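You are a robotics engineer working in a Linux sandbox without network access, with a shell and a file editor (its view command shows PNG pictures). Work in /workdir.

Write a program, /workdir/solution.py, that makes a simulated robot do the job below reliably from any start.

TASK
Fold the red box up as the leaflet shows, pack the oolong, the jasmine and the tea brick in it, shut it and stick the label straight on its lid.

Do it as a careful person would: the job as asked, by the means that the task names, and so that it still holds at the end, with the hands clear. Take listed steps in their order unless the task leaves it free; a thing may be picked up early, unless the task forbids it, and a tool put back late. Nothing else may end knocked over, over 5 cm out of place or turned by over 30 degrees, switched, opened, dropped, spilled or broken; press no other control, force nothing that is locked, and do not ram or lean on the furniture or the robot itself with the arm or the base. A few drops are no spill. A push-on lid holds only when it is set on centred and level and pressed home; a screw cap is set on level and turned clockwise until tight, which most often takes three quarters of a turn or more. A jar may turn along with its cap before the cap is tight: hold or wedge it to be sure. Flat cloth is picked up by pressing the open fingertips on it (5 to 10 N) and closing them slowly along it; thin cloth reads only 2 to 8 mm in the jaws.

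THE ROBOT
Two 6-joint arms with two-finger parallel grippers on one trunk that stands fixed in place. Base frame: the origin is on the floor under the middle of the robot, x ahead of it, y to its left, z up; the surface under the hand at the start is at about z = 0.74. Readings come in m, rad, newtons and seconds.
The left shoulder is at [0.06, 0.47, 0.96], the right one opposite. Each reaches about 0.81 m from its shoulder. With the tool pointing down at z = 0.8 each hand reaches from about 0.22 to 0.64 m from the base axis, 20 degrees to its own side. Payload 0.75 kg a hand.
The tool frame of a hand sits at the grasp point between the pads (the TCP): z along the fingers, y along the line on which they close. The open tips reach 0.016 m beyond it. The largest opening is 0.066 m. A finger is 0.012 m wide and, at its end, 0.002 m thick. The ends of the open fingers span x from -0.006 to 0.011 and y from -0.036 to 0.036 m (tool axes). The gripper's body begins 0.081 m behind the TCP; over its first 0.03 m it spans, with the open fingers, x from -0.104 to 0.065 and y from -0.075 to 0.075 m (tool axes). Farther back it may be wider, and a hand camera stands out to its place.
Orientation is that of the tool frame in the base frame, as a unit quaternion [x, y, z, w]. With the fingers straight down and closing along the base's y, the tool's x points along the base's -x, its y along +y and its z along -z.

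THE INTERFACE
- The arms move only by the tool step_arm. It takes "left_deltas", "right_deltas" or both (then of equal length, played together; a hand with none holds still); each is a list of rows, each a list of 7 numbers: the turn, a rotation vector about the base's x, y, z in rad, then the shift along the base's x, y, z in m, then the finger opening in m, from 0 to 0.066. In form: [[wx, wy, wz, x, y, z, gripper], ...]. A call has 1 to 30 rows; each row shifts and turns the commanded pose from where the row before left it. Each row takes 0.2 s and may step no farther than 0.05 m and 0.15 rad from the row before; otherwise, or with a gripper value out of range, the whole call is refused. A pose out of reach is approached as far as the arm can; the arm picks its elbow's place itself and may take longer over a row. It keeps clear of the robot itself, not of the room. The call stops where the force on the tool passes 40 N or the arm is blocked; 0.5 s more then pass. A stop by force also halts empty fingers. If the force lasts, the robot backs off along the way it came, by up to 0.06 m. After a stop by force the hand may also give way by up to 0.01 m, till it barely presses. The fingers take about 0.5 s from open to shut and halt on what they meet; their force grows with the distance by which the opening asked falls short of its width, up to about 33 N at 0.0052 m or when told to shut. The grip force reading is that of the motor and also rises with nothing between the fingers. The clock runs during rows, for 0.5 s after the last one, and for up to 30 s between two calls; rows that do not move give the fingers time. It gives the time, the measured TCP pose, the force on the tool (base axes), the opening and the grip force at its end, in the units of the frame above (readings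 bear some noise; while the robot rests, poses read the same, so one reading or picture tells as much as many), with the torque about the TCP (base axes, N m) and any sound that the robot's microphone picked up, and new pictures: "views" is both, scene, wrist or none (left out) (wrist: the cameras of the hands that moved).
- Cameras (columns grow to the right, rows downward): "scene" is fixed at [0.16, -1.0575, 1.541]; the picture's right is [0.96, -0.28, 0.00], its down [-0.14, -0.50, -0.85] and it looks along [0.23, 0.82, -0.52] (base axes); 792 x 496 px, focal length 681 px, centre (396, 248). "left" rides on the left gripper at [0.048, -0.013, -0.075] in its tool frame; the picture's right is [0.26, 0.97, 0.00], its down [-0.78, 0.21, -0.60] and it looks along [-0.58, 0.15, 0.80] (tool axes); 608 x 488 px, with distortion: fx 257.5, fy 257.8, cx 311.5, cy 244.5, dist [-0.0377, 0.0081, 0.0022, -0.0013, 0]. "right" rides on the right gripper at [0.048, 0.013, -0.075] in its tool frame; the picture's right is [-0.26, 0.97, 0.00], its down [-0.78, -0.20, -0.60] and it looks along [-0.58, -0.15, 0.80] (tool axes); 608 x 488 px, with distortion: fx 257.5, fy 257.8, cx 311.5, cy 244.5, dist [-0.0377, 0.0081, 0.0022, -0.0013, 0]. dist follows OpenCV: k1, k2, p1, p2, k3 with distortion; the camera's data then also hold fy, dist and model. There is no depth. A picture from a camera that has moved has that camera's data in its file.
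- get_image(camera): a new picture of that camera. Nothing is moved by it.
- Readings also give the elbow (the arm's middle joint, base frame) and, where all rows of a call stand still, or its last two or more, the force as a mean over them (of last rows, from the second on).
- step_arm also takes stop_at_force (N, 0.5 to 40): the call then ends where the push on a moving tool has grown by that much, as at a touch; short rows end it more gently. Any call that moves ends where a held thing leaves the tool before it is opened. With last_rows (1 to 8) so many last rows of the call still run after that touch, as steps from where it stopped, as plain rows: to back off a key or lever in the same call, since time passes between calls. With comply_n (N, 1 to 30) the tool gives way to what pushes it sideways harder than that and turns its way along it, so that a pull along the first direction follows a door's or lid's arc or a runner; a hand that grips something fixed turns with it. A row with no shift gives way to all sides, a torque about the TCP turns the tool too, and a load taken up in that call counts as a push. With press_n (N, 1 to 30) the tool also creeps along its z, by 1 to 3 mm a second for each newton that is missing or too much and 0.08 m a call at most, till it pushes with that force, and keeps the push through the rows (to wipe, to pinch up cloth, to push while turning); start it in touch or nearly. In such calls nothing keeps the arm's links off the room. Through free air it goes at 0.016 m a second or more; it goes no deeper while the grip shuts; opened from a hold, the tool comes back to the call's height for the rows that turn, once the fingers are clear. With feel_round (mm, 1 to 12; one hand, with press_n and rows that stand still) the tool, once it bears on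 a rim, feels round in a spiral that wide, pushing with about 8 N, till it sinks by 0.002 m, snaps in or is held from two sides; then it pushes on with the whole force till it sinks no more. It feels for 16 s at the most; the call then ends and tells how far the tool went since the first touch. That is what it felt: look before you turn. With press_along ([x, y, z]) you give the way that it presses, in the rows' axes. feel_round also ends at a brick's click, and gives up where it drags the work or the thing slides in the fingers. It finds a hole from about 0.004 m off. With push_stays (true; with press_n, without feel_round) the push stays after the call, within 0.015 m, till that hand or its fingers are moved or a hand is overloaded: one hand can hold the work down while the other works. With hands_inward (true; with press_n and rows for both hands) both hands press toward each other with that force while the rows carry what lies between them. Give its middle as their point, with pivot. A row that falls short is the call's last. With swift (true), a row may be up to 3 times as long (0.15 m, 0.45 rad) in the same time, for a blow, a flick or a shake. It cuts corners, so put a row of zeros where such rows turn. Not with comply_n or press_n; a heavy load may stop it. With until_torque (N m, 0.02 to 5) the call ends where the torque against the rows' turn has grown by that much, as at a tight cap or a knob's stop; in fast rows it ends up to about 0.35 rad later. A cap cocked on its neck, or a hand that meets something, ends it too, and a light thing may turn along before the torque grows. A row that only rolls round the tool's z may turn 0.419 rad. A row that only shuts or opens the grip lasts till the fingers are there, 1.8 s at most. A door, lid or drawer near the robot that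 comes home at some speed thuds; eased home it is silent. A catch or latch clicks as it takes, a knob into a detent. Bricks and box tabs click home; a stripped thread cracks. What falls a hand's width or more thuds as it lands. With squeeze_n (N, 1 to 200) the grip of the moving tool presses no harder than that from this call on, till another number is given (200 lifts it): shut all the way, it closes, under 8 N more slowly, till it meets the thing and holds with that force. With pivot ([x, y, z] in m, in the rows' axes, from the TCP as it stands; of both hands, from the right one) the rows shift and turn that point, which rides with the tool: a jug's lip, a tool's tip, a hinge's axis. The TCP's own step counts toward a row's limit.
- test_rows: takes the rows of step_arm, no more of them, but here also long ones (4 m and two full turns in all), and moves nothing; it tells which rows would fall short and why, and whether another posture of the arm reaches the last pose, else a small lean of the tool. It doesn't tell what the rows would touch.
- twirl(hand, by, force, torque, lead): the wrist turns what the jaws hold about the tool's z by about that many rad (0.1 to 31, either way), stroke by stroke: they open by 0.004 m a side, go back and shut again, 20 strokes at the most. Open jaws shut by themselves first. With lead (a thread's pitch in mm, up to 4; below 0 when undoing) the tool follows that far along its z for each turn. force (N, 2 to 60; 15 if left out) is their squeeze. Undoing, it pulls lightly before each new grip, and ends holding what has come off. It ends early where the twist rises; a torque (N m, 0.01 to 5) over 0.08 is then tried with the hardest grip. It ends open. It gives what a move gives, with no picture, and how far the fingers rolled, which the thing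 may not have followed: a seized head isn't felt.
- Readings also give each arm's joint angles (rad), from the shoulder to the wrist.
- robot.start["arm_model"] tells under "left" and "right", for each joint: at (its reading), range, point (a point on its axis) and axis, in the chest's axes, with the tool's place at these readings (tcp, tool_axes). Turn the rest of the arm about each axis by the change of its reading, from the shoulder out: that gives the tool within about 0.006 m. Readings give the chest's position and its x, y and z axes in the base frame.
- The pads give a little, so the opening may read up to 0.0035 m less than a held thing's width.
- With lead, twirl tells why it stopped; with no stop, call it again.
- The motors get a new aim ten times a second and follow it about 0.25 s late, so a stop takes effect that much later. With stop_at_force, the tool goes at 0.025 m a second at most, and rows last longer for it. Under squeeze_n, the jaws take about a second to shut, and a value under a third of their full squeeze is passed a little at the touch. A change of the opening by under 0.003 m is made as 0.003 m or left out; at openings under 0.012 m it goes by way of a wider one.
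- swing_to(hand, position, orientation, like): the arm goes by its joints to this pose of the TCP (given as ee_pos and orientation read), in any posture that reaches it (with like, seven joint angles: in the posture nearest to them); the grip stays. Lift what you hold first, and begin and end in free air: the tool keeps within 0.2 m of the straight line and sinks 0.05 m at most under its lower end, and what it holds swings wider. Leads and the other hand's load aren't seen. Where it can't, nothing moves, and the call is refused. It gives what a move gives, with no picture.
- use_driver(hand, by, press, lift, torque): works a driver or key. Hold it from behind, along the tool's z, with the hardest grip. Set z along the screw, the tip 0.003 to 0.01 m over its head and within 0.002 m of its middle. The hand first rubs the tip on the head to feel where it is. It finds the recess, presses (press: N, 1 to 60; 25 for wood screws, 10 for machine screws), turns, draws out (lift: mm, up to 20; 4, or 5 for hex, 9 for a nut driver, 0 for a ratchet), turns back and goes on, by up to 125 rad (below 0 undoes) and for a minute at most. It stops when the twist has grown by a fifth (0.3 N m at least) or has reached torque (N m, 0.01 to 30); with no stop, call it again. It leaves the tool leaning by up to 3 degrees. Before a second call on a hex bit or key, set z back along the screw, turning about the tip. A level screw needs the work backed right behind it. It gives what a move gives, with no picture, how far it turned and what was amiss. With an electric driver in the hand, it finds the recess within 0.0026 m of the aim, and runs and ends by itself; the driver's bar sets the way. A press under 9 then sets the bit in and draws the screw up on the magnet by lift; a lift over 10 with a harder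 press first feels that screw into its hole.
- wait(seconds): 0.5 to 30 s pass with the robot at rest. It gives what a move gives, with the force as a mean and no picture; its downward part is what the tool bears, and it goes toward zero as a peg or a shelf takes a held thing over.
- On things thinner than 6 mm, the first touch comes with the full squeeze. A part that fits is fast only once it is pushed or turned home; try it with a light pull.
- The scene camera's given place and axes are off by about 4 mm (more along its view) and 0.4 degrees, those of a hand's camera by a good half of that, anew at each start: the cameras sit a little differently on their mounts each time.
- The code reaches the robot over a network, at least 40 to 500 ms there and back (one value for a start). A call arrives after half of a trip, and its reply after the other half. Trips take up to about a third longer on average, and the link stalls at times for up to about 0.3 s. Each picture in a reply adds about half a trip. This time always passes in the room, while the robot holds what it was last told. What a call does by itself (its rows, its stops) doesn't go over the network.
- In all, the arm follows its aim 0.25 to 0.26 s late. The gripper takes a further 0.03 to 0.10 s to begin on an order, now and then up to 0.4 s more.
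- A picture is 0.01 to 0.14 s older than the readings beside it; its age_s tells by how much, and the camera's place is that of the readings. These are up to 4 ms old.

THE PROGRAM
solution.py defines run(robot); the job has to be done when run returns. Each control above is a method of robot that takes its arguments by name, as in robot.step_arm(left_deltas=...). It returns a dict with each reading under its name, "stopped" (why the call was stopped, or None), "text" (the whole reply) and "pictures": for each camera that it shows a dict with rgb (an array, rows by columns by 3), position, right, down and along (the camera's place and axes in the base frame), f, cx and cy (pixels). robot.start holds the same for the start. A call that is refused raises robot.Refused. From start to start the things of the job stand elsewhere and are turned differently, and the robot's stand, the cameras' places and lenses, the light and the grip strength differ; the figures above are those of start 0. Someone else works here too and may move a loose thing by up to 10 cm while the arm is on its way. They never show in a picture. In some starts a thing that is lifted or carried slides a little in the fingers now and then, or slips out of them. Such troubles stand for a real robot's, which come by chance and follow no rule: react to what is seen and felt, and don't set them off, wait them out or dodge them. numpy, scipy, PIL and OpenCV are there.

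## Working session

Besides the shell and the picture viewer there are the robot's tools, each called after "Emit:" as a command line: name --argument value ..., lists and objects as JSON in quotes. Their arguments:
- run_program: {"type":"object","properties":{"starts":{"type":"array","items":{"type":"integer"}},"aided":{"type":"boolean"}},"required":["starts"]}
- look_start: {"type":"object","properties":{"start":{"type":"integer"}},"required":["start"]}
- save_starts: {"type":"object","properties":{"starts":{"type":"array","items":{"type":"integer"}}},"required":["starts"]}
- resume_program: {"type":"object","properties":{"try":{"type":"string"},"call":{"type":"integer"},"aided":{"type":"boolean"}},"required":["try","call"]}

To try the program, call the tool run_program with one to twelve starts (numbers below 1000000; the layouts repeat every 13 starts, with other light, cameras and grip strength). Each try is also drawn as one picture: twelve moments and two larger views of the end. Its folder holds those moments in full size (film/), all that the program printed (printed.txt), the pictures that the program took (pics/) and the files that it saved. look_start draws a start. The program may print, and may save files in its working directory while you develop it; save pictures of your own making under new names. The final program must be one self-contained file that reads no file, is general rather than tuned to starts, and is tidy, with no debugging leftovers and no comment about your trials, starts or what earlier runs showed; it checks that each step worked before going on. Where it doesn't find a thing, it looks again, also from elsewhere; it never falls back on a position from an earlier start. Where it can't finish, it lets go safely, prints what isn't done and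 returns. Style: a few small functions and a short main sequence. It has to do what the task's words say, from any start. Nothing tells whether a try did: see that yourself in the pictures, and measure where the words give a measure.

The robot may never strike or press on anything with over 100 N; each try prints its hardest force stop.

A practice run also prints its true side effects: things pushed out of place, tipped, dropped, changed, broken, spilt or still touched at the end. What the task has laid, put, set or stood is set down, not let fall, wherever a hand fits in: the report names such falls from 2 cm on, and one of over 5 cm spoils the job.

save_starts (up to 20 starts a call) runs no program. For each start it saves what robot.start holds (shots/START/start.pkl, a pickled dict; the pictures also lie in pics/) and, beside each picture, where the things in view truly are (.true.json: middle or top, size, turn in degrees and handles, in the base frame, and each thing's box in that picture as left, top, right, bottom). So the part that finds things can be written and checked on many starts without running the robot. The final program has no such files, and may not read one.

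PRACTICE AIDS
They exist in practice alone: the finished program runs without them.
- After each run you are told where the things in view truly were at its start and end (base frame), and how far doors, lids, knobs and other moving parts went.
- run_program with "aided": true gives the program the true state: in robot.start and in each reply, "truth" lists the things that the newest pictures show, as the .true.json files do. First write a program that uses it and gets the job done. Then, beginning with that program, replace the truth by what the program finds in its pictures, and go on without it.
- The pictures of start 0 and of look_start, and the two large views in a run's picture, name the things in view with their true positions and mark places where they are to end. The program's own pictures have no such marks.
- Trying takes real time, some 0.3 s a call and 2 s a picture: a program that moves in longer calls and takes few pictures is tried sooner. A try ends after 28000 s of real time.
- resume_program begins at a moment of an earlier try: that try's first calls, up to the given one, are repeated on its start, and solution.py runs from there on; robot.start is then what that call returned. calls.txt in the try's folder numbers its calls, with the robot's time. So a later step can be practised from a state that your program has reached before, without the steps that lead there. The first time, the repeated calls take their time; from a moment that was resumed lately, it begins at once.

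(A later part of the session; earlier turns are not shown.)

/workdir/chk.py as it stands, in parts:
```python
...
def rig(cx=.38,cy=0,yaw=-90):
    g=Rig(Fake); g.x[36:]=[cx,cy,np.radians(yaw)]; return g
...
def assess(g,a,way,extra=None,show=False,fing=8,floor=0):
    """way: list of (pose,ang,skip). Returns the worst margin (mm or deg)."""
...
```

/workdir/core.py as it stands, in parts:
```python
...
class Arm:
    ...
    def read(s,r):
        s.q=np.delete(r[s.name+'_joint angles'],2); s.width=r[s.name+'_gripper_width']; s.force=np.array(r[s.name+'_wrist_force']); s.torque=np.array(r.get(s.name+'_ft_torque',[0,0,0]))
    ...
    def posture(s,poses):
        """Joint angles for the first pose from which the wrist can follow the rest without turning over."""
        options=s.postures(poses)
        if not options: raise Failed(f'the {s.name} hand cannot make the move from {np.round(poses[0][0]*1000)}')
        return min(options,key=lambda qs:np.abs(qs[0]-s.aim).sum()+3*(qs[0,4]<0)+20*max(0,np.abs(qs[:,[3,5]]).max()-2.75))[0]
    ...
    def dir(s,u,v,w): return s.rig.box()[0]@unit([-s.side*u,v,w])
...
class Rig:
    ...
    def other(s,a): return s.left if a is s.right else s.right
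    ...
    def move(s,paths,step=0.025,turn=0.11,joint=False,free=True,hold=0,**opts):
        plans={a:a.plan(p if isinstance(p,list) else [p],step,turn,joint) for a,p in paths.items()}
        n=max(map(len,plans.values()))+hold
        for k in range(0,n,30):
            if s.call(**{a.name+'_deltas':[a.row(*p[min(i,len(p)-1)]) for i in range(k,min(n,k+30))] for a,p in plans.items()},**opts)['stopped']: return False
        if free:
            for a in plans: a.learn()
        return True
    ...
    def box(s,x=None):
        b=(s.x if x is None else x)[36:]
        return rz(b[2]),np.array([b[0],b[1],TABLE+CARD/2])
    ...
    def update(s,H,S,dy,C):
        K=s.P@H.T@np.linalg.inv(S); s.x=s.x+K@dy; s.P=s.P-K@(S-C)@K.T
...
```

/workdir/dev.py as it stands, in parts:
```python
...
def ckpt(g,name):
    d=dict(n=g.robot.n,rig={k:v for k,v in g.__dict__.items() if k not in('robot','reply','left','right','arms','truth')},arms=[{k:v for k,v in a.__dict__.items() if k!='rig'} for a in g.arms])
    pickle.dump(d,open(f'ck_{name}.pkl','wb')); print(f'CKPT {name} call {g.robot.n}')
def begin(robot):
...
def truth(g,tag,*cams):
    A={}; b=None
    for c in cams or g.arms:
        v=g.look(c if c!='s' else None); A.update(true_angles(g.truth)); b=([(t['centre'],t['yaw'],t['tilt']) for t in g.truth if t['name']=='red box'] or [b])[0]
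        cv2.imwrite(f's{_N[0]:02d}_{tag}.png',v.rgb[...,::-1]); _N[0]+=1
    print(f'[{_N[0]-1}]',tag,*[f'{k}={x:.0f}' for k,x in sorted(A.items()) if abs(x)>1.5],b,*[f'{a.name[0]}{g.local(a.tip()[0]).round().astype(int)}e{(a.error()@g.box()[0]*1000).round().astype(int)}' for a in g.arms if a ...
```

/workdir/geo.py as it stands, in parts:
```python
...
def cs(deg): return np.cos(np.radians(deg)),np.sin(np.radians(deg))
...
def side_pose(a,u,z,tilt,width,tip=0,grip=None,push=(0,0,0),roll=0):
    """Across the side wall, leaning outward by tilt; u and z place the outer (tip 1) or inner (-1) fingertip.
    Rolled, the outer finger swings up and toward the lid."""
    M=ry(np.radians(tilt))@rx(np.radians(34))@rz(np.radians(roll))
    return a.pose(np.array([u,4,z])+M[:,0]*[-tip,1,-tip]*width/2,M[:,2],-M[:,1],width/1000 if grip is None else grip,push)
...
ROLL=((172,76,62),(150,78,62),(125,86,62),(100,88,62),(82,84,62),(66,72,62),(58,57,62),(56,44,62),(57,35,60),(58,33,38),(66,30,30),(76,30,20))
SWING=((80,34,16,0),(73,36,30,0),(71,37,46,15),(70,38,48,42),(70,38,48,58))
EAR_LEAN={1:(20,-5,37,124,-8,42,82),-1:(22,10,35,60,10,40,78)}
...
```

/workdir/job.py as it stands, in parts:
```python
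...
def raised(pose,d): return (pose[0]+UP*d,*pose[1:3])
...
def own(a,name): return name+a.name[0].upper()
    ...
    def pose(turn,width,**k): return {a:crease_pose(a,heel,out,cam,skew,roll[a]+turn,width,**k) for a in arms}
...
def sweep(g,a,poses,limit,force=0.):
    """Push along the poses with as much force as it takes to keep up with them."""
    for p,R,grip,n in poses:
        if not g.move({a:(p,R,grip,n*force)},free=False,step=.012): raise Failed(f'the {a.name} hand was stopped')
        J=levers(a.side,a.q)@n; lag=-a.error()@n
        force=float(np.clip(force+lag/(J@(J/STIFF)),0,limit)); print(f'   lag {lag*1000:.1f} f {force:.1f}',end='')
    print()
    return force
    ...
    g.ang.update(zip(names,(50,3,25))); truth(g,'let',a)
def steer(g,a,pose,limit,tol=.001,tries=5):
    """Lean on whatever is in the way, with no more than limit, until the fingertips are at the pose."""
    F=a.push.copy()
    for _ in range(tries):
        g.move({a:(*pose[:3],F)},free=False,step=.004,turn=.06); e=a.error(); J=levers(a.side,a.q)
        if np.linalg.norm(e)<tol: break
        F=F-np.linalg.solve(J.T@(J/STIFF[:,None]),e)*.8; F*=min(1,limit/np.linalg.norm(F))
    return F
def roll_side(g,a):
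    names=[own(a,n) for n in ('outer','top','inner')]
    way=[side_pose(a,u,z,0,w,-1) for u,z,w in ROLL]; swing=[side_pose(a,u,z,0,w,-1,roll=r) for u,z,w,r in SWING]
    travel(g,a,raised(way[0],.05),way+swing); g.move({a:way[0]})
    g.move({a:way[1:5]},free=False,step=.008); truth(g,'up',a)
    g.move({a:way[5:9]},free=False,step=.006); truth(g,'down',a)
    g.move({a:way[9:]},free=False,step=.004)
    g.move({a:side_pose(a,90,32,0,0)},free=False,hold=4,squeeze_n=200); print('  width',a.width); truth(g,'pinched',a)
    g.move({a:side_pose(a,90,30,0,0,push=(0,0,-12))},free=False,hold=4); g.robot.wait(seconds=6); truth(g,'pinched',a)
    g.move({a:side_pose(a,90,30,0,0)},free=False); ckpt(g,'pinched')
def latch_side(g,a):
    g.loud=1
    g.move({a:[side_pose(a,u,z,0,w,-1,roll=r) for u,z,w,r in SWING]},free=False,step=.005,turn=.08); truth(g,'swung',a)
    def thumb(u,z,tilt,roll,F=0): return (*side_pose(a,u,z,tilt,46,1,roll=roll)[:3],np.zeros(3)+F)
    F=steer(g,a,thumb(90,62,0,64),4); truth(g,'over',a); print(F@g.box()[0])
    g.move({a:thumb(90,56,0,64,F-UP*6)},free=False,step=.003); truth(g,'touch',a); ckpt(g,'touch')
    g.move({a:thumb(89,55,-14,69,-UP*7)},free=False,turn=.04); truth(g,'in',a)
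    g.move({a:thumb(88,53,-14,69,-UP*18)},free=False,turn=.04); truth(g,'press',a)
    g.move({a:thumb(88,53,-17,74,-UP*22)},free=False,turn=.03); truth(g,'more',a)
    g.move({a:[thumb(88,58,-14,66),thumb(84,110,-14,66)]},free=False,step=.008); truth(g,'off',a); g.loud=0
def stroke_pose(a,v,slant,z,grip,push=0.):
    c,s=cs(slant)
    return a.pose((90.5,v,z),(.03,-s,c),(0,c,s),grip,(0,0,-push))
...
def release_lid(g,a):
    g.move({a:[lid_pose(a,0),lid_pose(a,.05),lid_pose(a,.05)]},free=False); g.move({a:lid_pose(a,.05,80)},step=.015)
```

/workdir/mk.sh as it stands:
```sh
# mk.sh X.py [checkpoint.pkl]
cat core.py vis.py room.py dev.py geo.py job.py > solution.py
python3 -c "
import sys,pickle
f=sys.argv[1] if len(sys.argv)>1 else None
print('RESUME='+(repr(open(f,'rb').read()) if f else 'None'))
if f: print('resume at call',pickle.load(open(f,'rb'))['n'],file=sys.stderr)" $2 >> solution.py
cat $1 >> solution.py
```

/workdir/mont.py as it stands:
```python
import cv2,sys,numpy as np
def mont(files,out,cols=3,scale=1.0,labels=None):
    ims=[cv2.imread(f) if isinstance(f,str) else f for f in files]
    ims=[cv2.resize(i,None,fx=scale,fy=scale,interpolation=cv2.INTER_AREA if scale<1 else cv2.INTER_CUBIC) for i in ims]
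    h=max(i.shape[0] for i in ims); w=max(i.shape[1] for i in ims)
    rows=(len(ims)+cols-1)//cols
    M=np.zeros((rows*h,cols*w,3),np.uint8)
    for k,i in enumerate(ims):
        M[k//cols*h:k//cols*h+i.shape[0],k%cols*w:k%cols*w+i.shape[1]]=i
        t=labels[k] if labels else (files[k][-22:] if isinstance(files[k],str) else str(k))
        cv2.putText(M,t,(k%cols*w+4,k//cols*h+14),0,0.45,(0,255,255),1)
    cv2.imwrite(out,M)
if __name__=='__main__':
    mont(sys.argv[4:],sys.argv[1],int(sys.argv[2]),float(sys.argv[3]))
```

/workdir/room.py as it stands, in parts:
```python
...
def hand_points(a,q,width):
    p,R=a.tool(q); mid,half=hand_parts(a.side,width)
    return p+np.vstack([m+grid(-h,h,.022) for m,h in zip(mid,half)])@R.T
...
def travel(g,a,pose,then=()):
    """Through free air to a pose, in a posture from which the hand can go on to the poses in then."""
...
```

```bash
cd /workdir && r=runs/040_start7; head -8 $r/printed.txt | cut -c1-200; python3 mont.py v/a.png 3 0.7 $r/s03*.png $r/s04*.png $r/s05*.png $r/s06*.png $r/s07*.png $r/s08*.png
```

```text
[0] up back=89 bearL=89 fearR=89 innerR=41 outerR=86 topR=5 ([0.383, 0.035, 0.742], -93.0, 0) l[-67  51  87]e[ 1 -1 -1] r[114   5  85]e[1 1 1]
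[1] down back=89 bearL=89 fearR=89 front=86 innerR=118 outerR=83 topR=12 ([0.383, 0.035, 0.741], -93.0, 0) l[-67  50  87]e[ 1 -2 -1] r[85  6 39]e[-2  2  4]
STOPPED stopped in row 7 (right hand): the held thing left the tool; the commanded pose is now the measured one
  width 0.0111
[2] pinched back=90 bearL=89 fearR=90 front=86 innerR=129 outerR=91 topR=42 ([0.384, 0.034, 0.744], -93.0, 1) l[-68  51  89]e[ 0 -1  1] r[88  3 37]e[-2 -1  5]
[3] pinched back=90 bearL=89 fearR=90 front=86 innerR=121 outerR=90 topR=59 ([0.38, 0.035, 0.742], -94.0, 0) l[-66  49  88]e[ 2 -3  0] r[89 -3 32]e[-1 -7  2]
CKPT pinched call 310
    311 r F[ 6.7 -3.9  2.5] T[-6.6 11.7 -3. ] w48.8 g0.4 p[77.4 23.5 62.5] e[-5.4  2.6 13.1] r[-0.1  1.4 -0.4]
```

View /workdir/v/a.png

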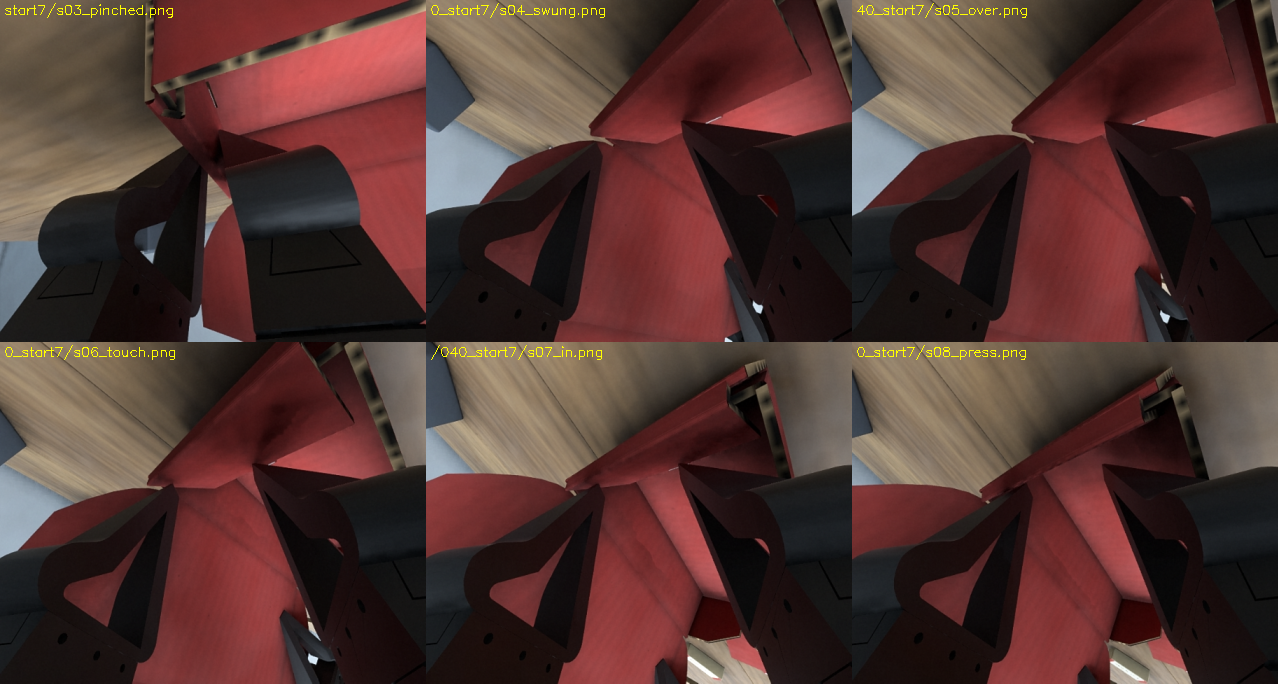

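```bash
cd /workdir && python3 - <<'E'
s=open('geo.py').read()
s=s.replace("SWING=((80,34,16,0),(73,36,30,0),(71,37,46,15),(70,38,48,42),(70,38,48,58))","SWING=((97,34,0,15,0,0),(97,43,0,15,0,0),(99,48,-4,21,25,0),(100,52,-8,30,45,0),(98,55,-12,41,57,3),(95,55,-13,44,62,5),(91,55,-14,46,68,7))")
s+='''def swing_poses(a): return [side_pose(a,u,z,lean,w,1,None,(0,0,-push),roll) for u,z,lean,w,roll,push in SWING]
'''
open('geo.py','w').write(s)
s=open('job.py').read()
s=s.replace("swing=[side_pose(a,u,z,0,w,-1,roll=r) for u,z,w,r in SWING]","swing=swing_poses(a)")
i=s.index('def latch_side'); j=s.index('def stroke_pose')
s=s[:i]+'''def latch_side(g,a):
    g.loud=1; way=swing_poses(a)
    def thumb(u,z,tilt,roll,F=0): return side_pose(a,u,z,tilt,46,1,None,(0,0,-F),roll)
    g.move({a:way[:4]},free=False,step=.004,turn=.08); truth(g,'swung',a)
    g.move({a:way[4:5]},free=False,step=.004,turn=.06); truth(g,'slope',a)
    g.move({a:way[5:]},free=False,step=.003,turn=.04); truth(g,'over',a); ckpt(g,'over')
    g.move({a:thumb(90,54,-14,68,14)},free=False,turn=.04); truth(g,'press',a)
    g.move({a:thumb(90,53,-17,70,22)},free=False,turn=.03); truth(g,'more',a)
    g.move({a:[thumb(90,58,-14,66),thumb(84,110,-14,66)]},free=False,step=.008); truth(g,'off',a); g.loud=0
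'''+s[j:]
open('job.py','w').write(s)
E
cat > e.py <<'E'
def run(robot):
    g=begin(robot); L,R=g.arms
    R.cmd=(R.cmd[0]+g.box()[0]@[-.001,.002,.006],R.cmd[1])
    latch_side(g,R)
E
sh mk.sh e.py runs/040_start7/ck_pinched.pkl
```

```text
resume at call 310
```

Emit:
resume_program --try "040_start7" --call 310 --aided true

```text
start 7: the program ran to its end; ended at 636 s after 12 calls; force stops 0; side effects: gift box lid is still touched; picture: runs/041_start7/film.png
truly, at the start (base frame, m): red box middle [0.358, -0.025, 0.741], turned -88.0 degrees; oolong middle [0.382, 0.275, 0.758], turned -54.0 degrees; red box inside top [0.362, -0.025, 0.743], turned -88.0 degrees; jasmine middle [0.301, 0.354, 0.758], turned 36.0 degrees; tea brick middle [0.54, 0.345, 0.751], turned 130.0 degrees; label middle [0.579, -0.317, 0.815], turned -82.0 degrees; red box front wall middle [0.281, -0.029, 0.741], turned to 0.0 degrees (shut 90.0, open 0.0); red box right outer wall middle [0.363, -0.144, 0.741], turned to -0.0 degrees (shut 90.0, open 0.0); red box right front ear middle [0.287, -0.141, 0.741], turned to -0.0 degrees (shut 90.0, open 0.0); red box back wall middle [0.435, -0.022, 0.741], turned to -0.0 degrees (shut 90.0, open 0.0); red box right wall top middle [0.364, -0.173, 0.741], turned to -0.0 degrees (shut 90.0, open 0.0); red box right back ear middle [0.438, -0.134, 0.741], turned to 0.0 degrees (shut 90.0, open 0.0); red box right inner wall middle [0.365, -0.201, 0.741], turned to 0.0 degrees (shut 90.0, open 0.0); red box left outer wall middle [0.353, 0.094, 0.741], turned to -0.0 degrees (shut 90.0, open 0.0); red box left front ear middle [0.278, 0.084, 0.741], turned to -0.0 degrees (shut 90.0, open 0.0); red box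 lid middle [0.51, -0.019, 0.741], turned to -0.0 degrees (shut 90.0, open 0.0)
truly, at the end (base frame, m): red box middle [0.384, 0.036, 0.742], turned -93.0 degrees; oolong middle [0.406, 0.418, 0.758], turned -53.0 degrees; red box inside top [0.388, 0.035, 0.744], turned -93.0 degrees; jasmine middle [0.301, 0.354, 0.758], turned 36.0 degrees; tea brick middle [0.54, 0.345, 0.751], turned 130.0 degrees; label middle [0.579, -0.317, 0.815], turned -82.0 degrees; red box left lid wing middle [0.441, 0.133, 0.843], turned to 0.1 degrees (shut 90.0, open 0.0); red box right lid wing middle [0.43, -0.067, 0.845], turned to -1.3 degrees (shut 90.0, open 0.0); red box right inner wall middle [0.378, -0.066, 0.798], turned to 74.1 degrees (shut 90.0, open 0.0); red box lid middle [0.435, 0.033, 0.843], turned to -0.2 degrees (shut 90.0, open 0.0); red box left back ear middle [0.418, 0.124, 0.766], turned to 88.9 degrees (shut 90.0, open 0.0); red box right wall top middle [0.377, -0.089, 0.787], turned to 33.8 degrees (shut 90.0, open 0.0); red box right back ear middle [0.408, -0.057, 0.767], turned to 86.5 degrees (shut 90.0, open 0.0); red box right front ear middle [0.348, -0.053, 0.768], turned to 87.2 degrees (shut 90.0, open 0.0); red box right outer wall middle [0.378, -0.073, 0.763], turned to 52.1 degrees (shut 90.0, open 0.0); red box back wall middle [0.435, 0.033, 0.768], turned to 90.1 degrees (shut 90.0, open 0.0)
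truly, parts that move: red box front wall turns from 90 (shut) to 0 (open) degrees: 0 at the start, 0 to 85.8 on the way, 85.8 at the end; red box right outer wall turns from 90 (shut) to 0 (open) degrees: -0 at the start, -0 to 90.6 on the way, 52.1 at the end; red box right front ear turns from 90 (shut) to 0 (open) degrees: -0 at the start, -0 to 90.1 on the way, 87.2 at the end; red box back wall turns from 90 (shut) to 0 (open) degrees: -0 at the start, -0 to 91.5 on the way, 90.1 at the end; red box right wall top turns from 90 (shut) to 0 (open) degrees: -0 at the start, -0 to 59.9 on the way, 33.8 at the end; red box right back ear turns from 90 (shut) to 0 (open) degrees: 0 at the start, 0 to 90.2 on the way, 86.5 at the end; red box right inner wall turns from 90 (shut) to 0 (open) degrees: 0 at the start, 0 to 135.6 on the way, 74.1 at the end; red box left outer wall turns from 90 (shut) to 0 (open) degrees: -0 at the start, -0 to 0.1 on the way, 0.1 at the end
    311 r F[11.4 -5.2  2. ] T[ 9.5 30.5 -3. ] w30.1 g1.6 p[88.  11.9 49.1] e[-2.3 -0.9  4.4] r[-0.1  1.4 -0.8]
[0] swung back=92 bearL=89 bearR=90 fearR=90 innerR=126 outerR=90 topR=45 ([0.385, 0.033, 0.746], -92.0, 3) l[-69  52  89]e[-1  0  1] r[88 12 49]e[-2 -1  4]
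    313 r F[11.4 -4.5  4.5] T[ 16.2  36.9 -20. ] w41.1 g1.2 p[88.3 14.8 43.1] e[-0.7 -3.5 -0.1] r[-1.1  2.1 -2.3]
[1] slope back=90 bearL=89 bearR=90 fearR=90 innerR=124 outerR=90 topR=50 ([0.386, 0.035, 0.742], -92.0, 0) l[-69  52  88]e[-1  0  0] r[88 15 43]e[-1 -3  0]
    315 r F[16.  -4.9 14.2] T[ 63.2  57.3 -71. ] w45.1 g2.3 p[87.5 16.7 42.7] e[ 2.  -4.9  1.4] r[-2.   4.1 -6.3]
[2] over back=90 bearL=89 bearR=90 fearR=90 innerR=121 outerR=91 topR=58 ([0.386, 0.036, 0.743], -91.0, 2) l[-71  53  88]e[-3  1  0] r[87 17 43]e[ 2 -5  1]
CKPT over call 316
    317 r F[ 1.1  2.2 29.1] T[105.6 -49.7 -46. ] w49.4 g9.8 p[86.  12.7 41.4] e[ 1.5 -9.   1.1] r[-4.   4.1 -5.6]
[3] press back=90 bearL=89 bearR=90 fearR=90 innerR=120 outerR=90 topR=60 ([0.387, 0.037, 0.741], -92.0, 0) l[-71  53  88]e[-3  1  0] r[86 13 41]e[ 2 -9  1]
    319 r F[19.3  3.9 32.9] T[114.6  -9.2   1. ] w50.4 g12.9 p[86.8 11.5 41.7] e[  0.7 -10.4   2.6] r[-6.7  6.7 -7.6]
[4] more back=90 bearL=89 bearR=90 fearR=90 innerR=119 outerR=90 topR=60 ([0.387, 0.037, 0.741], -92.0, 0) l[-71  53  88]e[-3  1  0] r[87 11 42]e[  1 -10   3]
    321 r F[ 0.6  0.6 -5.7] T[ 9.1 18.5 17. ] w46.4 g0.1 p[76.4 20.8 96.8] e[-1.4 -0.6  0.4] r[-0.4  0.5 -0.6]
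[5] off back=90 bearL=89 bearR=86 fearR=87 innerR=74 outerR=52 topR=34 ([0.384, 0.036, 0.742], -93.0, 0) l[-68  52  88]e[0 0 0] r[76 21 97]e[-1 -1  0]
```

```bash
cd /workdir && r=runs/041_start7; python3 mont.py v/a.png 2 1.0 $r/s01*.png $r/s04*.png
```

```text
(no output)
```

View /workdir/v/a.png

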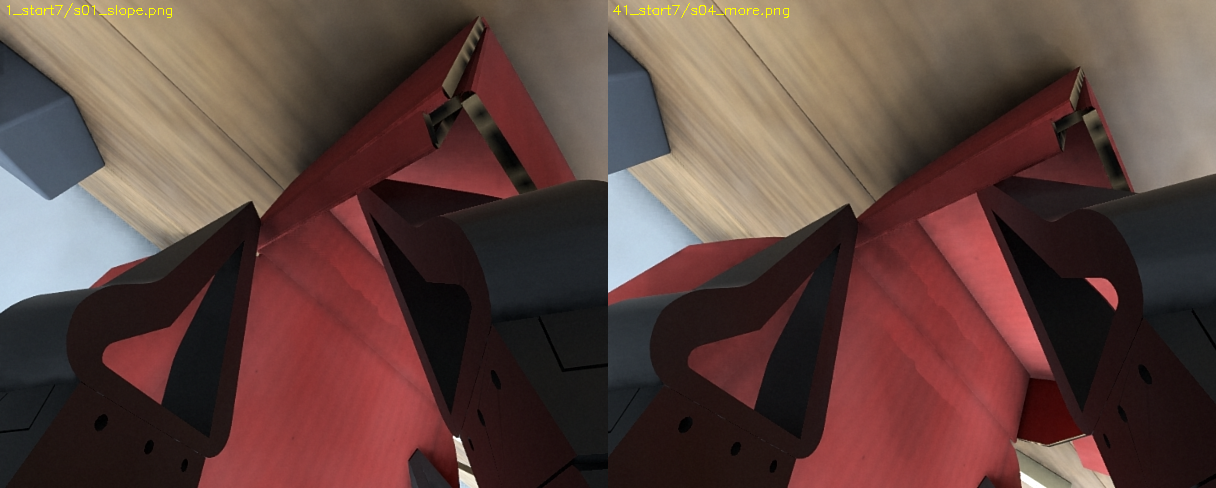

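```bash
cd /workdir
cat >> geo.py <<'E'
def bar_pose(a,u,z,lean,push=(0,0,0)):
    c,s=cs(lean)
    return a.pose((u,14,z),(s,-.05,c),(c,0,-s),.004,push)
BAR=((175,72,45),(140,76,50),(105,80,58),(80,76,64),(70,68,66),(70,62,66))
def poke_pose(a,u,z,lean,kind=0):
    """Closed fingertips inside the box, reaching across to the far side wall."""
    c,s=cs(lean)
    return a.pose((-u,-12,z),(s,-.12,c),[(0,1,0),(-c,0,s),(c,0,-s)][kind],0.)
E
cat > t.py <<'E'
exec(open('/workdir/chk.py').read())
g=rig(.38,.034,-93)
base=dict(front=88,back=89,bearL=88,bearR=90,fearL=88,fearR=90,innerL=19)
for a in g.arms[::-1]:
  k=a.name[0].upper(); b=g.other(a); o=b.name[0].upper()
  ang={**base,'outer'+k:90,'top'+k:50,'inner'+k:125}; skip=('outer'+k,'top'+k,'inner'+k,'fear'+k,'bear'+k)
  way=[(bar_pose(a,*p),ang,skip) for p in BAR]
  print(assess(g,a,way,show=['x']))
  q=a.posture([w[0] for w in way[::-1]]); E=hand_points(a,q,.004)
  for kind,lean in ((0,30),(0,36),(1,20),(1,28),(2,28)):
    way=[(poke_pose(b,u,z,lean,kind),ang,skip[:1]+skip[2:3]) for u,z in ((48,70),(52,40),(82,12))]
    print(kind,lean,assess(g,b,way,extra=E,show=['x']))
E
python3 t.py
```

```text
  {} [ 30  24 120 -97 -35  53] low 88
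  {} [ 33  27 117 -88 -36  48] low 83
  {} [ 35  32 114 -75 -41  38] low 72 f3-:25 f2-:30
  {} [ 37  36 111 -67 -46  32] low 57 f4-:20 f3-:21 f2-:29
  {} [ 38  39 110 -63 -48  29] low 46 f4-:15 f3-:21 rail:24
  {} [ 38  40 110 -63 -48  28] low 40 f4-:15 f3-:21 rail:24
  joints 23
12.643118777617232
  {} [  53   36   89   27   30 -149] low 113 cam:15
  {} [  53   40   89   30   27 -152] low 83 cam:15 f2+:26 f3-:28
  {} [  56   47   81   28   26 -148] low 55 rail:6 f2+:14 cam:14
  joints 14
0 30 5.264795442608448
  {} [  52   35   94 -135  -25   14] low 101 cam:15
  {} [  52   39   93 -130  -23    8] low 71 cam:15 rail:19 f3-:27
  {} [  54   46   86 -132  -21   12] low 43 rail:3 cam:14 f3+:16
  joints 9
0 36 2.9131758994485013
  {} [ 55  38  81  10  41 137] low 124 rail:4
  {} [ 55  42  81  11  38 136] low 94 rail:3 f2-:23 f2+:30
  {} [ 57  49  72   9  38 139] low 66 rail:3 f3-:9 cam:11
  joints 26
1 20 -0.15933848669798562
  {} [ 53  36  88  23  32 124] low 104 rail:3
  {} [ 53  40  87  26  28 122] low 74 rail:3 d405:23 f2-:27
  {} [ 55  47  80  24  28 126] low 46 rail:3 d405:7 f3-:9
  joints 16
1 28 -0.31533840453038864
  {} [ 53  37  86  22  32 -54] low 113 rail:4 d405:23
  {} [ 54  41  86  24  29 -56] low 83 rail:3 f2+:24 d405:25
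  {} [ 56  48  78  22  29 -53] low 55 rail:3 cam:5 d405:9
  joints 17
2 28 -0.1360612673527163
  {} [  18   25  119 -109  -45   50] low 88
  {} [  22   27  117 -101  -46   46] low 83
  {} [ 24  31 116 -90 -51  39] low 72 f3+:25 f2+:30
  {} [ 26  35 114 -82 -55  33] low 57 f4+:20 f3+:21 f2+:29
  {} [ 27  38 113 -79 -56  30] low 46 f4+:15 f3+:21 rail:24
  {} [ 27  39 113 -78 -56  30] low 40 f4+:15 f3+:21 rail:24
  joints 33
12.753417369815846
  {} [  58   46   71   14   35 -126] low 113 cam:15
  {} [  59   49   70   14   32 -127] low 83 cam:15 f2-:26 f3+:28
  {} [  60   58   58   12   35 -123] low 55 rail:6 cam:14 f3-:15
  joints 15
0 30 5.318406938358393
  {} [  57   44   77   25   26 -136] low 101 cam:15
  {} [  58   48   76   27   24 -139] low 71 cam:15 rail:19 f3+:27
  {} [  59   56   65   23   25 -134] low 43 rail:3 cam:14 f3-:16
  joints 12
0 36 3.0973599850396445
  {} [ 60  50  58   4  51 152] low 124 rail:4
  {} [ 60  54  57   4  48 152] low 94 rail:3 f2+:23 f2-:30
  {} [ 61  64  42   3  53 154] low 66 rail:3 f3+:9 cam:11
  joints 0
1 20 -2.175303928977585
  {} [ 58  46  69  11  38 146] low 104 rail:3
  {} [ 58  50  68  12  35 145] low 74 rail:3 d405:23 f2+:27
  {} [ 60  59  56  10  38 148] low 46 rail:3 d405:7 f3+:9
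  joints 14
1 28 -0.3288659668296139
  {} [ 59  47  66  11  39 -34] low 113 rail:4 d405:23
  {} [ 59  51  66  11  36 -34] low 83 rail:3 f2-:24 d405:25
  {} [ 60  60  53   9  39 -31] low 55 rail:3 cam:5 d405:9
  joints 11
2 28 -0.19436393183622652
```

```bash
cd /workdir && python3 - <<'E'
s=open('geo.py').read()
i=s.index('def poke_pose')
s=s[:i]+'''def poke_pose(a,u,z):
    """Closed fingertips inside the box, reaching across to the far side wall."""
    c,s=cs(31)
    return a.pose((-u,-10,z),(s,-.11,c),(0,1,0),0.)
POKE=((50,70),(50,50),(52,38),(58,27),(66,20),(74,16),(80,15),(82,15))
'''
open('geo.py','w').write(s)
s=open('job.py').read()
i=s.index('def steer'); j=s.index('def stroke_pose')
s=s[:i]+'''def bar_side(g,a):
    way=[bar_pose(a,*k) for k in BAR]
    travel(g,a,raised(way[0],.05),way); g.move({a:way[0]})
    g.move({a:way[1:]},free=False,step=.008); truth(g,'bar',a,'s')
    g.move({a:bar_pose(a,72,54,66,(-1.5,0,-5))},free=False,step=.004); truth(g,'bar',a)
    g.ang.update(zip([own(a,n) for n in ('outer','top','inner')],(90,10,95)))
def latch_side(g,a):
    b=g.other(a); way=[poke_pose(b,*k) for k in POKE]
    travel(g,b,raised(way[0],.03),way); g.move({b:way[0]}); truth(g,'above',b); ckpt(g,'above'); g.loud=1
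    g.move({b:way[1:4]},free=False,step=.006); truth(g,'down',b)
    F=sweep(g,b,[(*p[:3],b.dir(-1,0,0)) for p in way[4:]],7); truth(g,'in',b,a); ckpt(g,'in')
    for push in (10,16,22):
        g.move({a:bar_pose(a,70,51,66,(-1.5,0,-push))},free=False,hold=1); truth(g,'press',b)
    g.move({b:[way[4],way[1],raised(way[0],.04)]},free=False,step=.012); g.move({a:[bar_pose(a,72,56,66),bar_pose(a,110,90,60)]},free=False); truth(g,'off',b); g.loud=0
'''+s[j:]
open('job.py','w').write(s)
E
cat > e.py <<'E'
def run(robot):
    g=begin(robot); L,R=g.arms
    bar_side(g,R); release_lid(g,L); latch_side(g,R)
E
sh mk.sh e.py runs/039_start7/ck_held.pkl
```

```text
resume at call 297
```

Emit:
resume_program --try "039_start7" --call 297 --aided true

```text
start 7: the program ran to its end; ended at 631 s after 29 calls; force stops 1, the hardest at 50 N; side effects: none; picture: runs/042_start7/film.png
truly, at the start (base frame, m): red box middle [0.358, -0.025, 0.741], turned -88.0 degrees; oolong middle [0.382, 0.275, 0.758], turned -54.0 degrees; red box inside top [0.362, -0.025, 0.743], turned -88.0 degrees; jasmine middle [0.301, 0.354, 0.758], turned 36.0 degrees; tea brick middle [0.54, 0.345, 0.751], turned 130.0 degrees; label middle [0.579, -0.317, 0.815], turned -82.0 degrees; red box front wall middle [0.281, -0.029, 0.741], turned to 0.0 degrees (shut 90.0, open 0.0); red box right outer wall middle [0.363, -0.144, 0.741], turned to -0.0 degrees (shut 90.0, open 0.0); red box right front ear middle [0.287, -0.141, 0.741], turned to -0.0 degrees (shut 90.0, open 0.0); red box back wall middle [0.435, -0.022, 0.741], turned to -0.0 degrees (shut 90.0, open 0.0); red box right wall top middle [0.364, -0.173, 0.741], turned to -0.0 degrees (shut 90.0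, open 0.0); red box right back ear middle [0.438, -0.134, 0.741], turned to 0.0 degrees (shut 90.0, open 0.0); red box right inner wall middle [0.365, -0.201, 0.741], turned to 0.0 degrees (shut 90.0, open 0.0); red box left outer wall middle [0.353, 0.094, 0.741], turned to -0.0 degrees (shut 90.0, open 0.0); red box left front ear middle [0.278, 0.084, 0.741], turned to -0.0 degrees (shut 90.0, open 0.0); red box lid middle [0.51, -0.019, 0.741], turned to -0.0 degrees (shut 90.0, open 0.0)
truly, at the end (base frame, m): red box middle [0.379, 0.015, 0.741], turned -92.0 degrees; oolong middle [0.406, 0.418, 0.758], turned -53.0 degrees; red box inside top [0.383, 0.015, 0.743], turned -92.0 degrees; jasmine middle [0.301, 0.354, 0.758], turned 36.0 degrees; tea brick middle [0.54, 0.345, 0.751], turned 130.0 degrees; label middle [0.579, -0.317, 0.815], turned -82.0 degrees; red box right lid wing middle [0.435, -0.087, 0.843], turned to -0.4 degrees (shut 90.0, open 0.0); red box right inner wall middle [0.376, -0.09, 0.794], turned to 74.6 degrees (shut 90.0, open 0.0); red box lid middle [0.438, 0.013, 0.842], turned to 0.8 degrees (shut 90.0, open 0.0); red box right wall top middle [0.376, -0.113, 0.783], turned to 38.6 degrees (shut 90.0, open 0.0); red box right back ear middle [0.408, -0.077, 0.767], turned to 85.9 degrees (shut 90.0, open 0.0); red box tuck flap middle [0.442, 0.013, 0.914], turned to -0.0 degrees (shut 90.0, open 0.0); red box right outer wall middle [0.376, -0.096, 0.76], turned to 47.4 degrees (shut 90.0, open 0.0); red box right front ear middle [0.346, -0.075, 0.767], turned to 87.6 degrees (shut 90.0, open 0.0); red box front wall middle [0.326, 0.017, 0.767], turned to 85.9 degrees (shut 90.0, open 0.0); red box back wall middle [0.433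, 0.013, 0.767], turned to 85.6 degrees (shut 90.0, open 0.0)
truly, parts that move: red box front wall turns from 90 (shut) to 0 (open) degrees: 0 at the start, 0 to 85.9 on the way, 85.9 at the end; red box right outer wall turns from 90 (shut) to 0 (open) degrees: -0 at the start, -0 to 90.6 on the way, 47.4 at the end; red box right front ear turns from 90 (shut) to 0 (open) degrees: -0 at the start, -0 to 90.1 on the way, 87.6 at the end; red box back wall turns from 90 (shut) to 0 (open) degrees: -0 at the start, -0 to 89.6 on the way, 85.6 at the end; red box right wall top turns from 90 (shut) to 0 (open) degrees: -0 at the start, -0 to 70.9 on the way, 38.6 at the end; red box right back ear turns from 90 (shut) to 0 (open) degrees: 0 at the start, 0 to 90 on the way, 85.9 at the end; red box right inner wall turns from 90 (shut) to 0 (open) degrees: 0 at the start, 0 to 139.1 on the way, 74.6 at the end; red box left outer wall turns from 90 (shut) to 0 (open) degrees: -0 at the start, -0 to 0.1 on the way, 0.1 at the end
 r[70 15 62]e[-2  1  8]
[3] above back=87 bearR=89 fearL=88 front=86 innerR=92 outerR=89 topR=14 ([0.382, 0.035, 0.742], -93.0, 0) l[ 49 -11  68]e[-1 -1 -2] r[70 14 62]e[-2  0  8]
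CKPT above call 309
    310 l F[-7.3 -5.   4.3] T[-17.6  12.1 -20. ] w0.0 g25.8 p[59.6 -8.7 28.1] e[1.6 1.3 1.1] r[-0.  -0.1  0. ]
[4] down back=86 bearR=89 fearL=88 front=86 innerR=129 outerR=88 topR=12 ([0.382, 0.035, 0.742], -93.0, 0) l[60 -9 28]e[2 1 1] r[71 14 61]e[-1  0  7]
    312 l F[-8.6 -5.5  5.7] T[-24.4   6.8 -11. ] w0.0 g25.7 p[66.1 -8.8 22.5] e[0.1 1.2 2.5] r[ 0.1 -0.3  0.1]
   lag -0.1 f 0.0    313 l F[-11.5  -6.2   6.1] T[-18.3   5.1  -4. ] w0.0 g25.3 p[72.7 -9.  17. ] e[-1.3  1.   1. ] r[ 0.1 -0.2  0.2]
   lag 1.3 f 0.3    314 l F[-13.2  -7.8   3.6] T[10.4 -7.5 16. ] w0.0 g25.8 p[78.1 -9.4 13.3] e[-1.9  0.6 -1.7] r[-0.1  0.1  0.1]
   lag 1.9 f 0.8    315 l F[-13.9  -8.    2.2] T[11.5 -9.4 16. ] w0.0 g25.5 p[80.7 -9.3 12.5] e[-1.3  0.7 -2.5] r[-0.   0.2  0.1]
   lag 1.3 f 1.2
[6] in back=86 bearR=90 fearL=88 front=86 innerR=125 outerR=90 topR=47 ([0.382, 0.031, 0.748], -94.0, 4) l[81 -9 12]e[-1  1 -3] r[72 13 59]e[ 0 -1  5]
CKPT in call 317
    318 r F[ 3.6 -1.6 22.3] T[-35.   -0.8  20. ] w2.8 g0.1 p[70.  12.  56.6] e[-0.  -2.   5.6] r[ 2.  -1.1  1.5]
[7] press back=86 bearR=89 fearL=88 front=86 innerR=106 outerR=90 topR=71 ([0.382, 0.031, 0.746], -94.0, 3) l[ 84 -13  13]e[ 2 -3 -2] r[70 12 57]e[ 0 -2  6]
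    320 r F[-0.3  2.6 34.2] T[-55.5 -10.8  -6. ] w2.5 g0.0 p[70.4 12.  56.5] e[ 0.4 -2.   5.5] r[ 2.  -2.   1.7]
[8] press back=86 bearR=89 fearL=88 front=86 innerR=106 outerR=90 topR=71 ([0.382, 0.031, 0.748], -94.0, 4) l[ 84 -13  12]e[ 2 -3 -3] r[70 12 57]e[ 0 -2  6]
STOPPED stopped in row 3 (right hand): the force on the tool passed its limit at 50 N (the readings are from after the stop); the commanded pose is now the measured one
    322 r F[-0.6  0.3  1.4] T[  6.2 -23.7  -8. ] w3.3 g0.1 p[71.4 11.5 56.7] e[0. 0. 0.] r[0. 0. 0.]
[9] press back=86 bearR=89 fearL=88 front=86 innerR=103 outerR=88 topR=55 ([0.379, 0.016, 0.741], -92.0, 0) l[ 84 -12  12]e[ 2 -2 -3] r[71 12 57]e[0 0 0]
    324 l F[-0.5 -1.6 -5.8] T[ 14.8 -15.3  12. ] w0.0 g25.4 p[ 47.2  -5.4 113.8] e[-2.8  4.6  3.8] r[0.6 0.1 0.4]
    325 r F[-4.9  6.9 -6.3] T[-7.9 18.6  9. ] w3.3 g0.1 p[105.5  18.   99.1] e[-4.5  4.   9.1] r[ 0.5  1.1 -0.8]
[10] off back=86 bearR=86 fearR=88 front=86 innerR=75 outerR=47 topR=39 ([0.379, 0.015, 0.741], -92.0, 0) l[ 48  -5 115]e[-2  5  5] r[106  18  99]e[-4  4  9]
```

```bash
cd /workdir && r=runs/042_start7; head -4 $r/printed.txt | cut -c1-200; python3 mont.py v/a.png 2 0.9 $r/s04*.png $r/s05*.png $r/s06*.png $r/s08*.png
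```

```text
[1] bar back=89 bearL=89 bearR=90 fearR=90 innerR=72 outerR=90 topR=14 ([0.383, 0.035, 0.741], -93.0, 0) l[-67  51  87]e[ 1 -1 -1] r[69 19 69]e[-1  5  7]
[2] bar back=90 bearL=89 bearR=89 fearR=89 innerR=91 outerR=89 topR=14 ([0.383, 0.035, 0.741], -93.0, 0) l[-67  50  87]e[ 1 -2 -1] r[70 15 62]e[-2  1  8]
[3] above back=87 bearR=89 fearL=88 front=86 innerR=92 outerR=89 topR=14 ([0.382, 0.035, 0.742], -93.0, 0) l[ 49 -11  68]e[-1 -1 -2] r[70 14 62]e[-2  0  8]
CKPT above call 309
```

View /workdir/v/a.png

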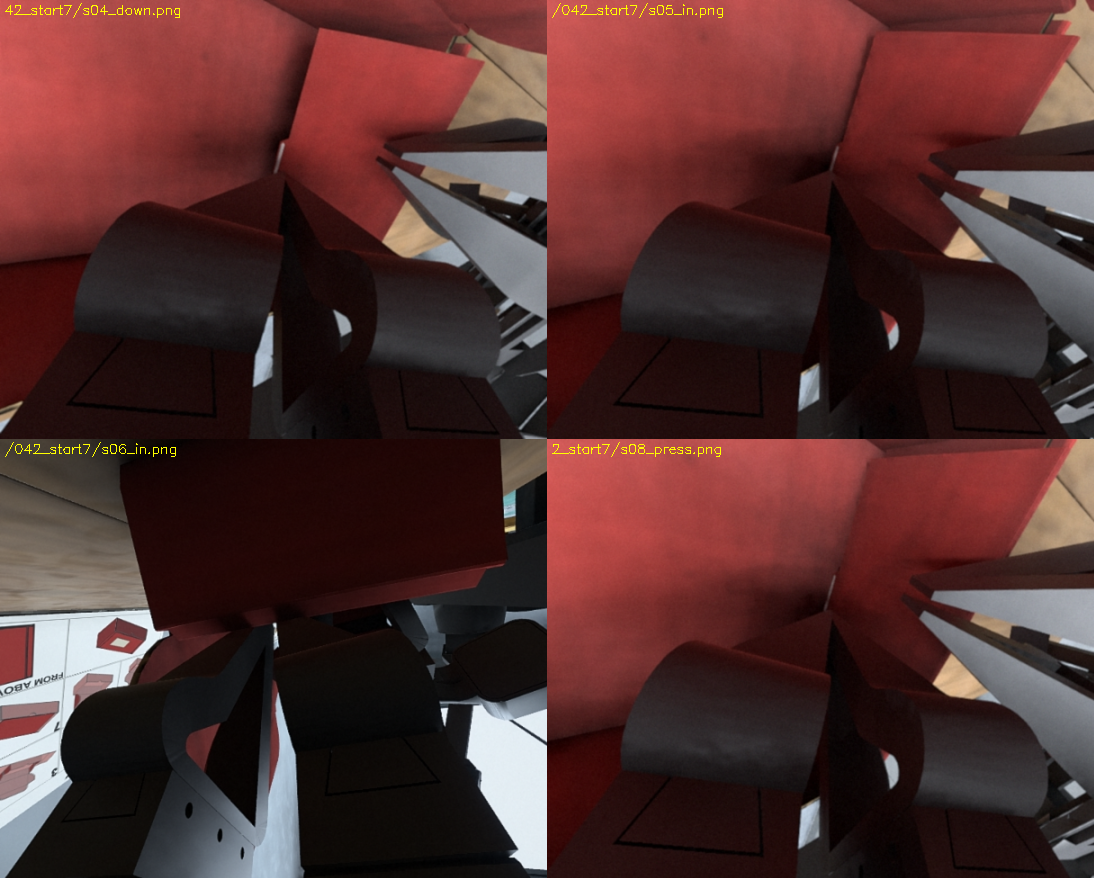

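```bash
cd /workdir && r=runs/042_start7; python3 -c "
import cv2,numpy as np
ims=[cv2.resize(cv2.imread(f'$r/'+f)[100:230,265:365],None,fx=4,fy=4,interpolation=cv2.INTER_CUBIC) for f in ('s04_down.png','s05_in.png','s08_press.png')]
cv2.imwrite('v/a.png',np.clip(np.hstack(ims)*1.4,0,255).astype(np.uint8))"
```

```text
(no output)
```

View /workdir/v/a.png

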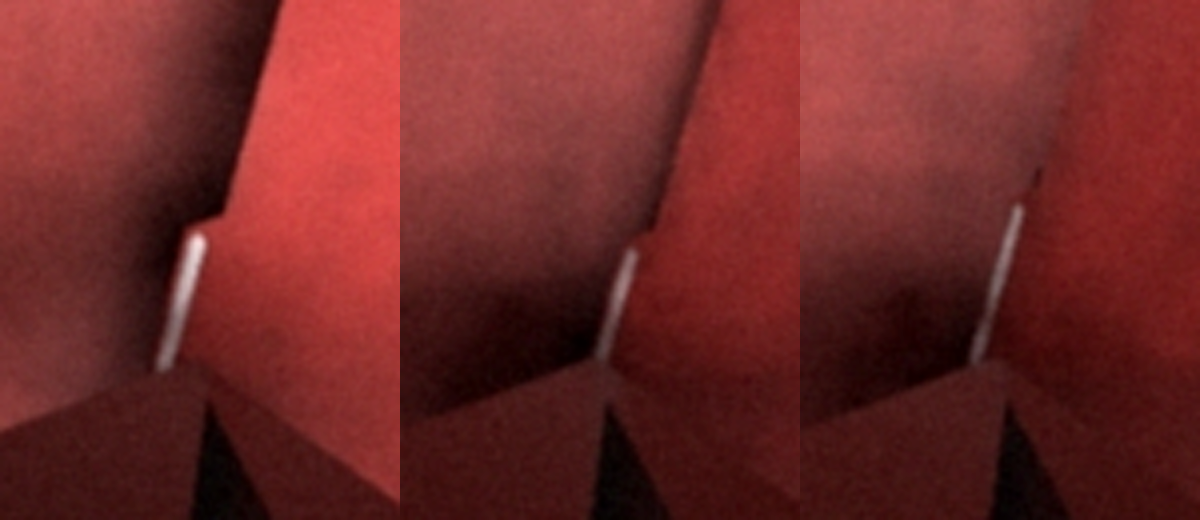

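```bash
cd /workdir && cat > e.py <<'E'
def run(robot):
    g=begin(robot); L,R=g.arms; a,b=R,L; g.loud=1
    way=[poke_pose(b,*k) for k in POKE]; out=b.dir(-1,0,0)
    g.move({b:way[1:5]},free=False,step=.006)
    g.move({b:[(*way[5][:3],out*1),(*way[6][:3],out*2.5)],a:bar_pose(a,66,55,66,(-2,0,-3))},free=False,step=.003,hold=1); truth(g,'in',b)
    g.move({b:(*way[7][:3],out*4),a:bar_pose(a,65,55,66,(-3,0,-3))},free=False,step=.003,hold=1); truth(g,'in',b); ckpt(g,'in')
    for push,side in ((7,4),(11,4),(11,7)):
        g.move({a:bar_pose(a,64,52,66,(-side+1,0,-push)),b:(*way[7][:3],out*side)},free=False,hold=1); truth(g,'press',b)
    g.move({b:way[5],a:bar_pose(a,64,54,66,(0,0,-6))},free=False); truth(g,'back',b)
    g.move({b:[way[4],way[1],raised(way[0],.04)]},free=False,step=.012); g.move({a:[bar_pose(a,66,60,66),bar_pose(a,110,90,60)]},free=False); truth(g,'off',b); ckpt(g,'off')
E
sh mk.sh e.py runs/042_start7/ck_above.pkl
```

```text
resume at call 309
```

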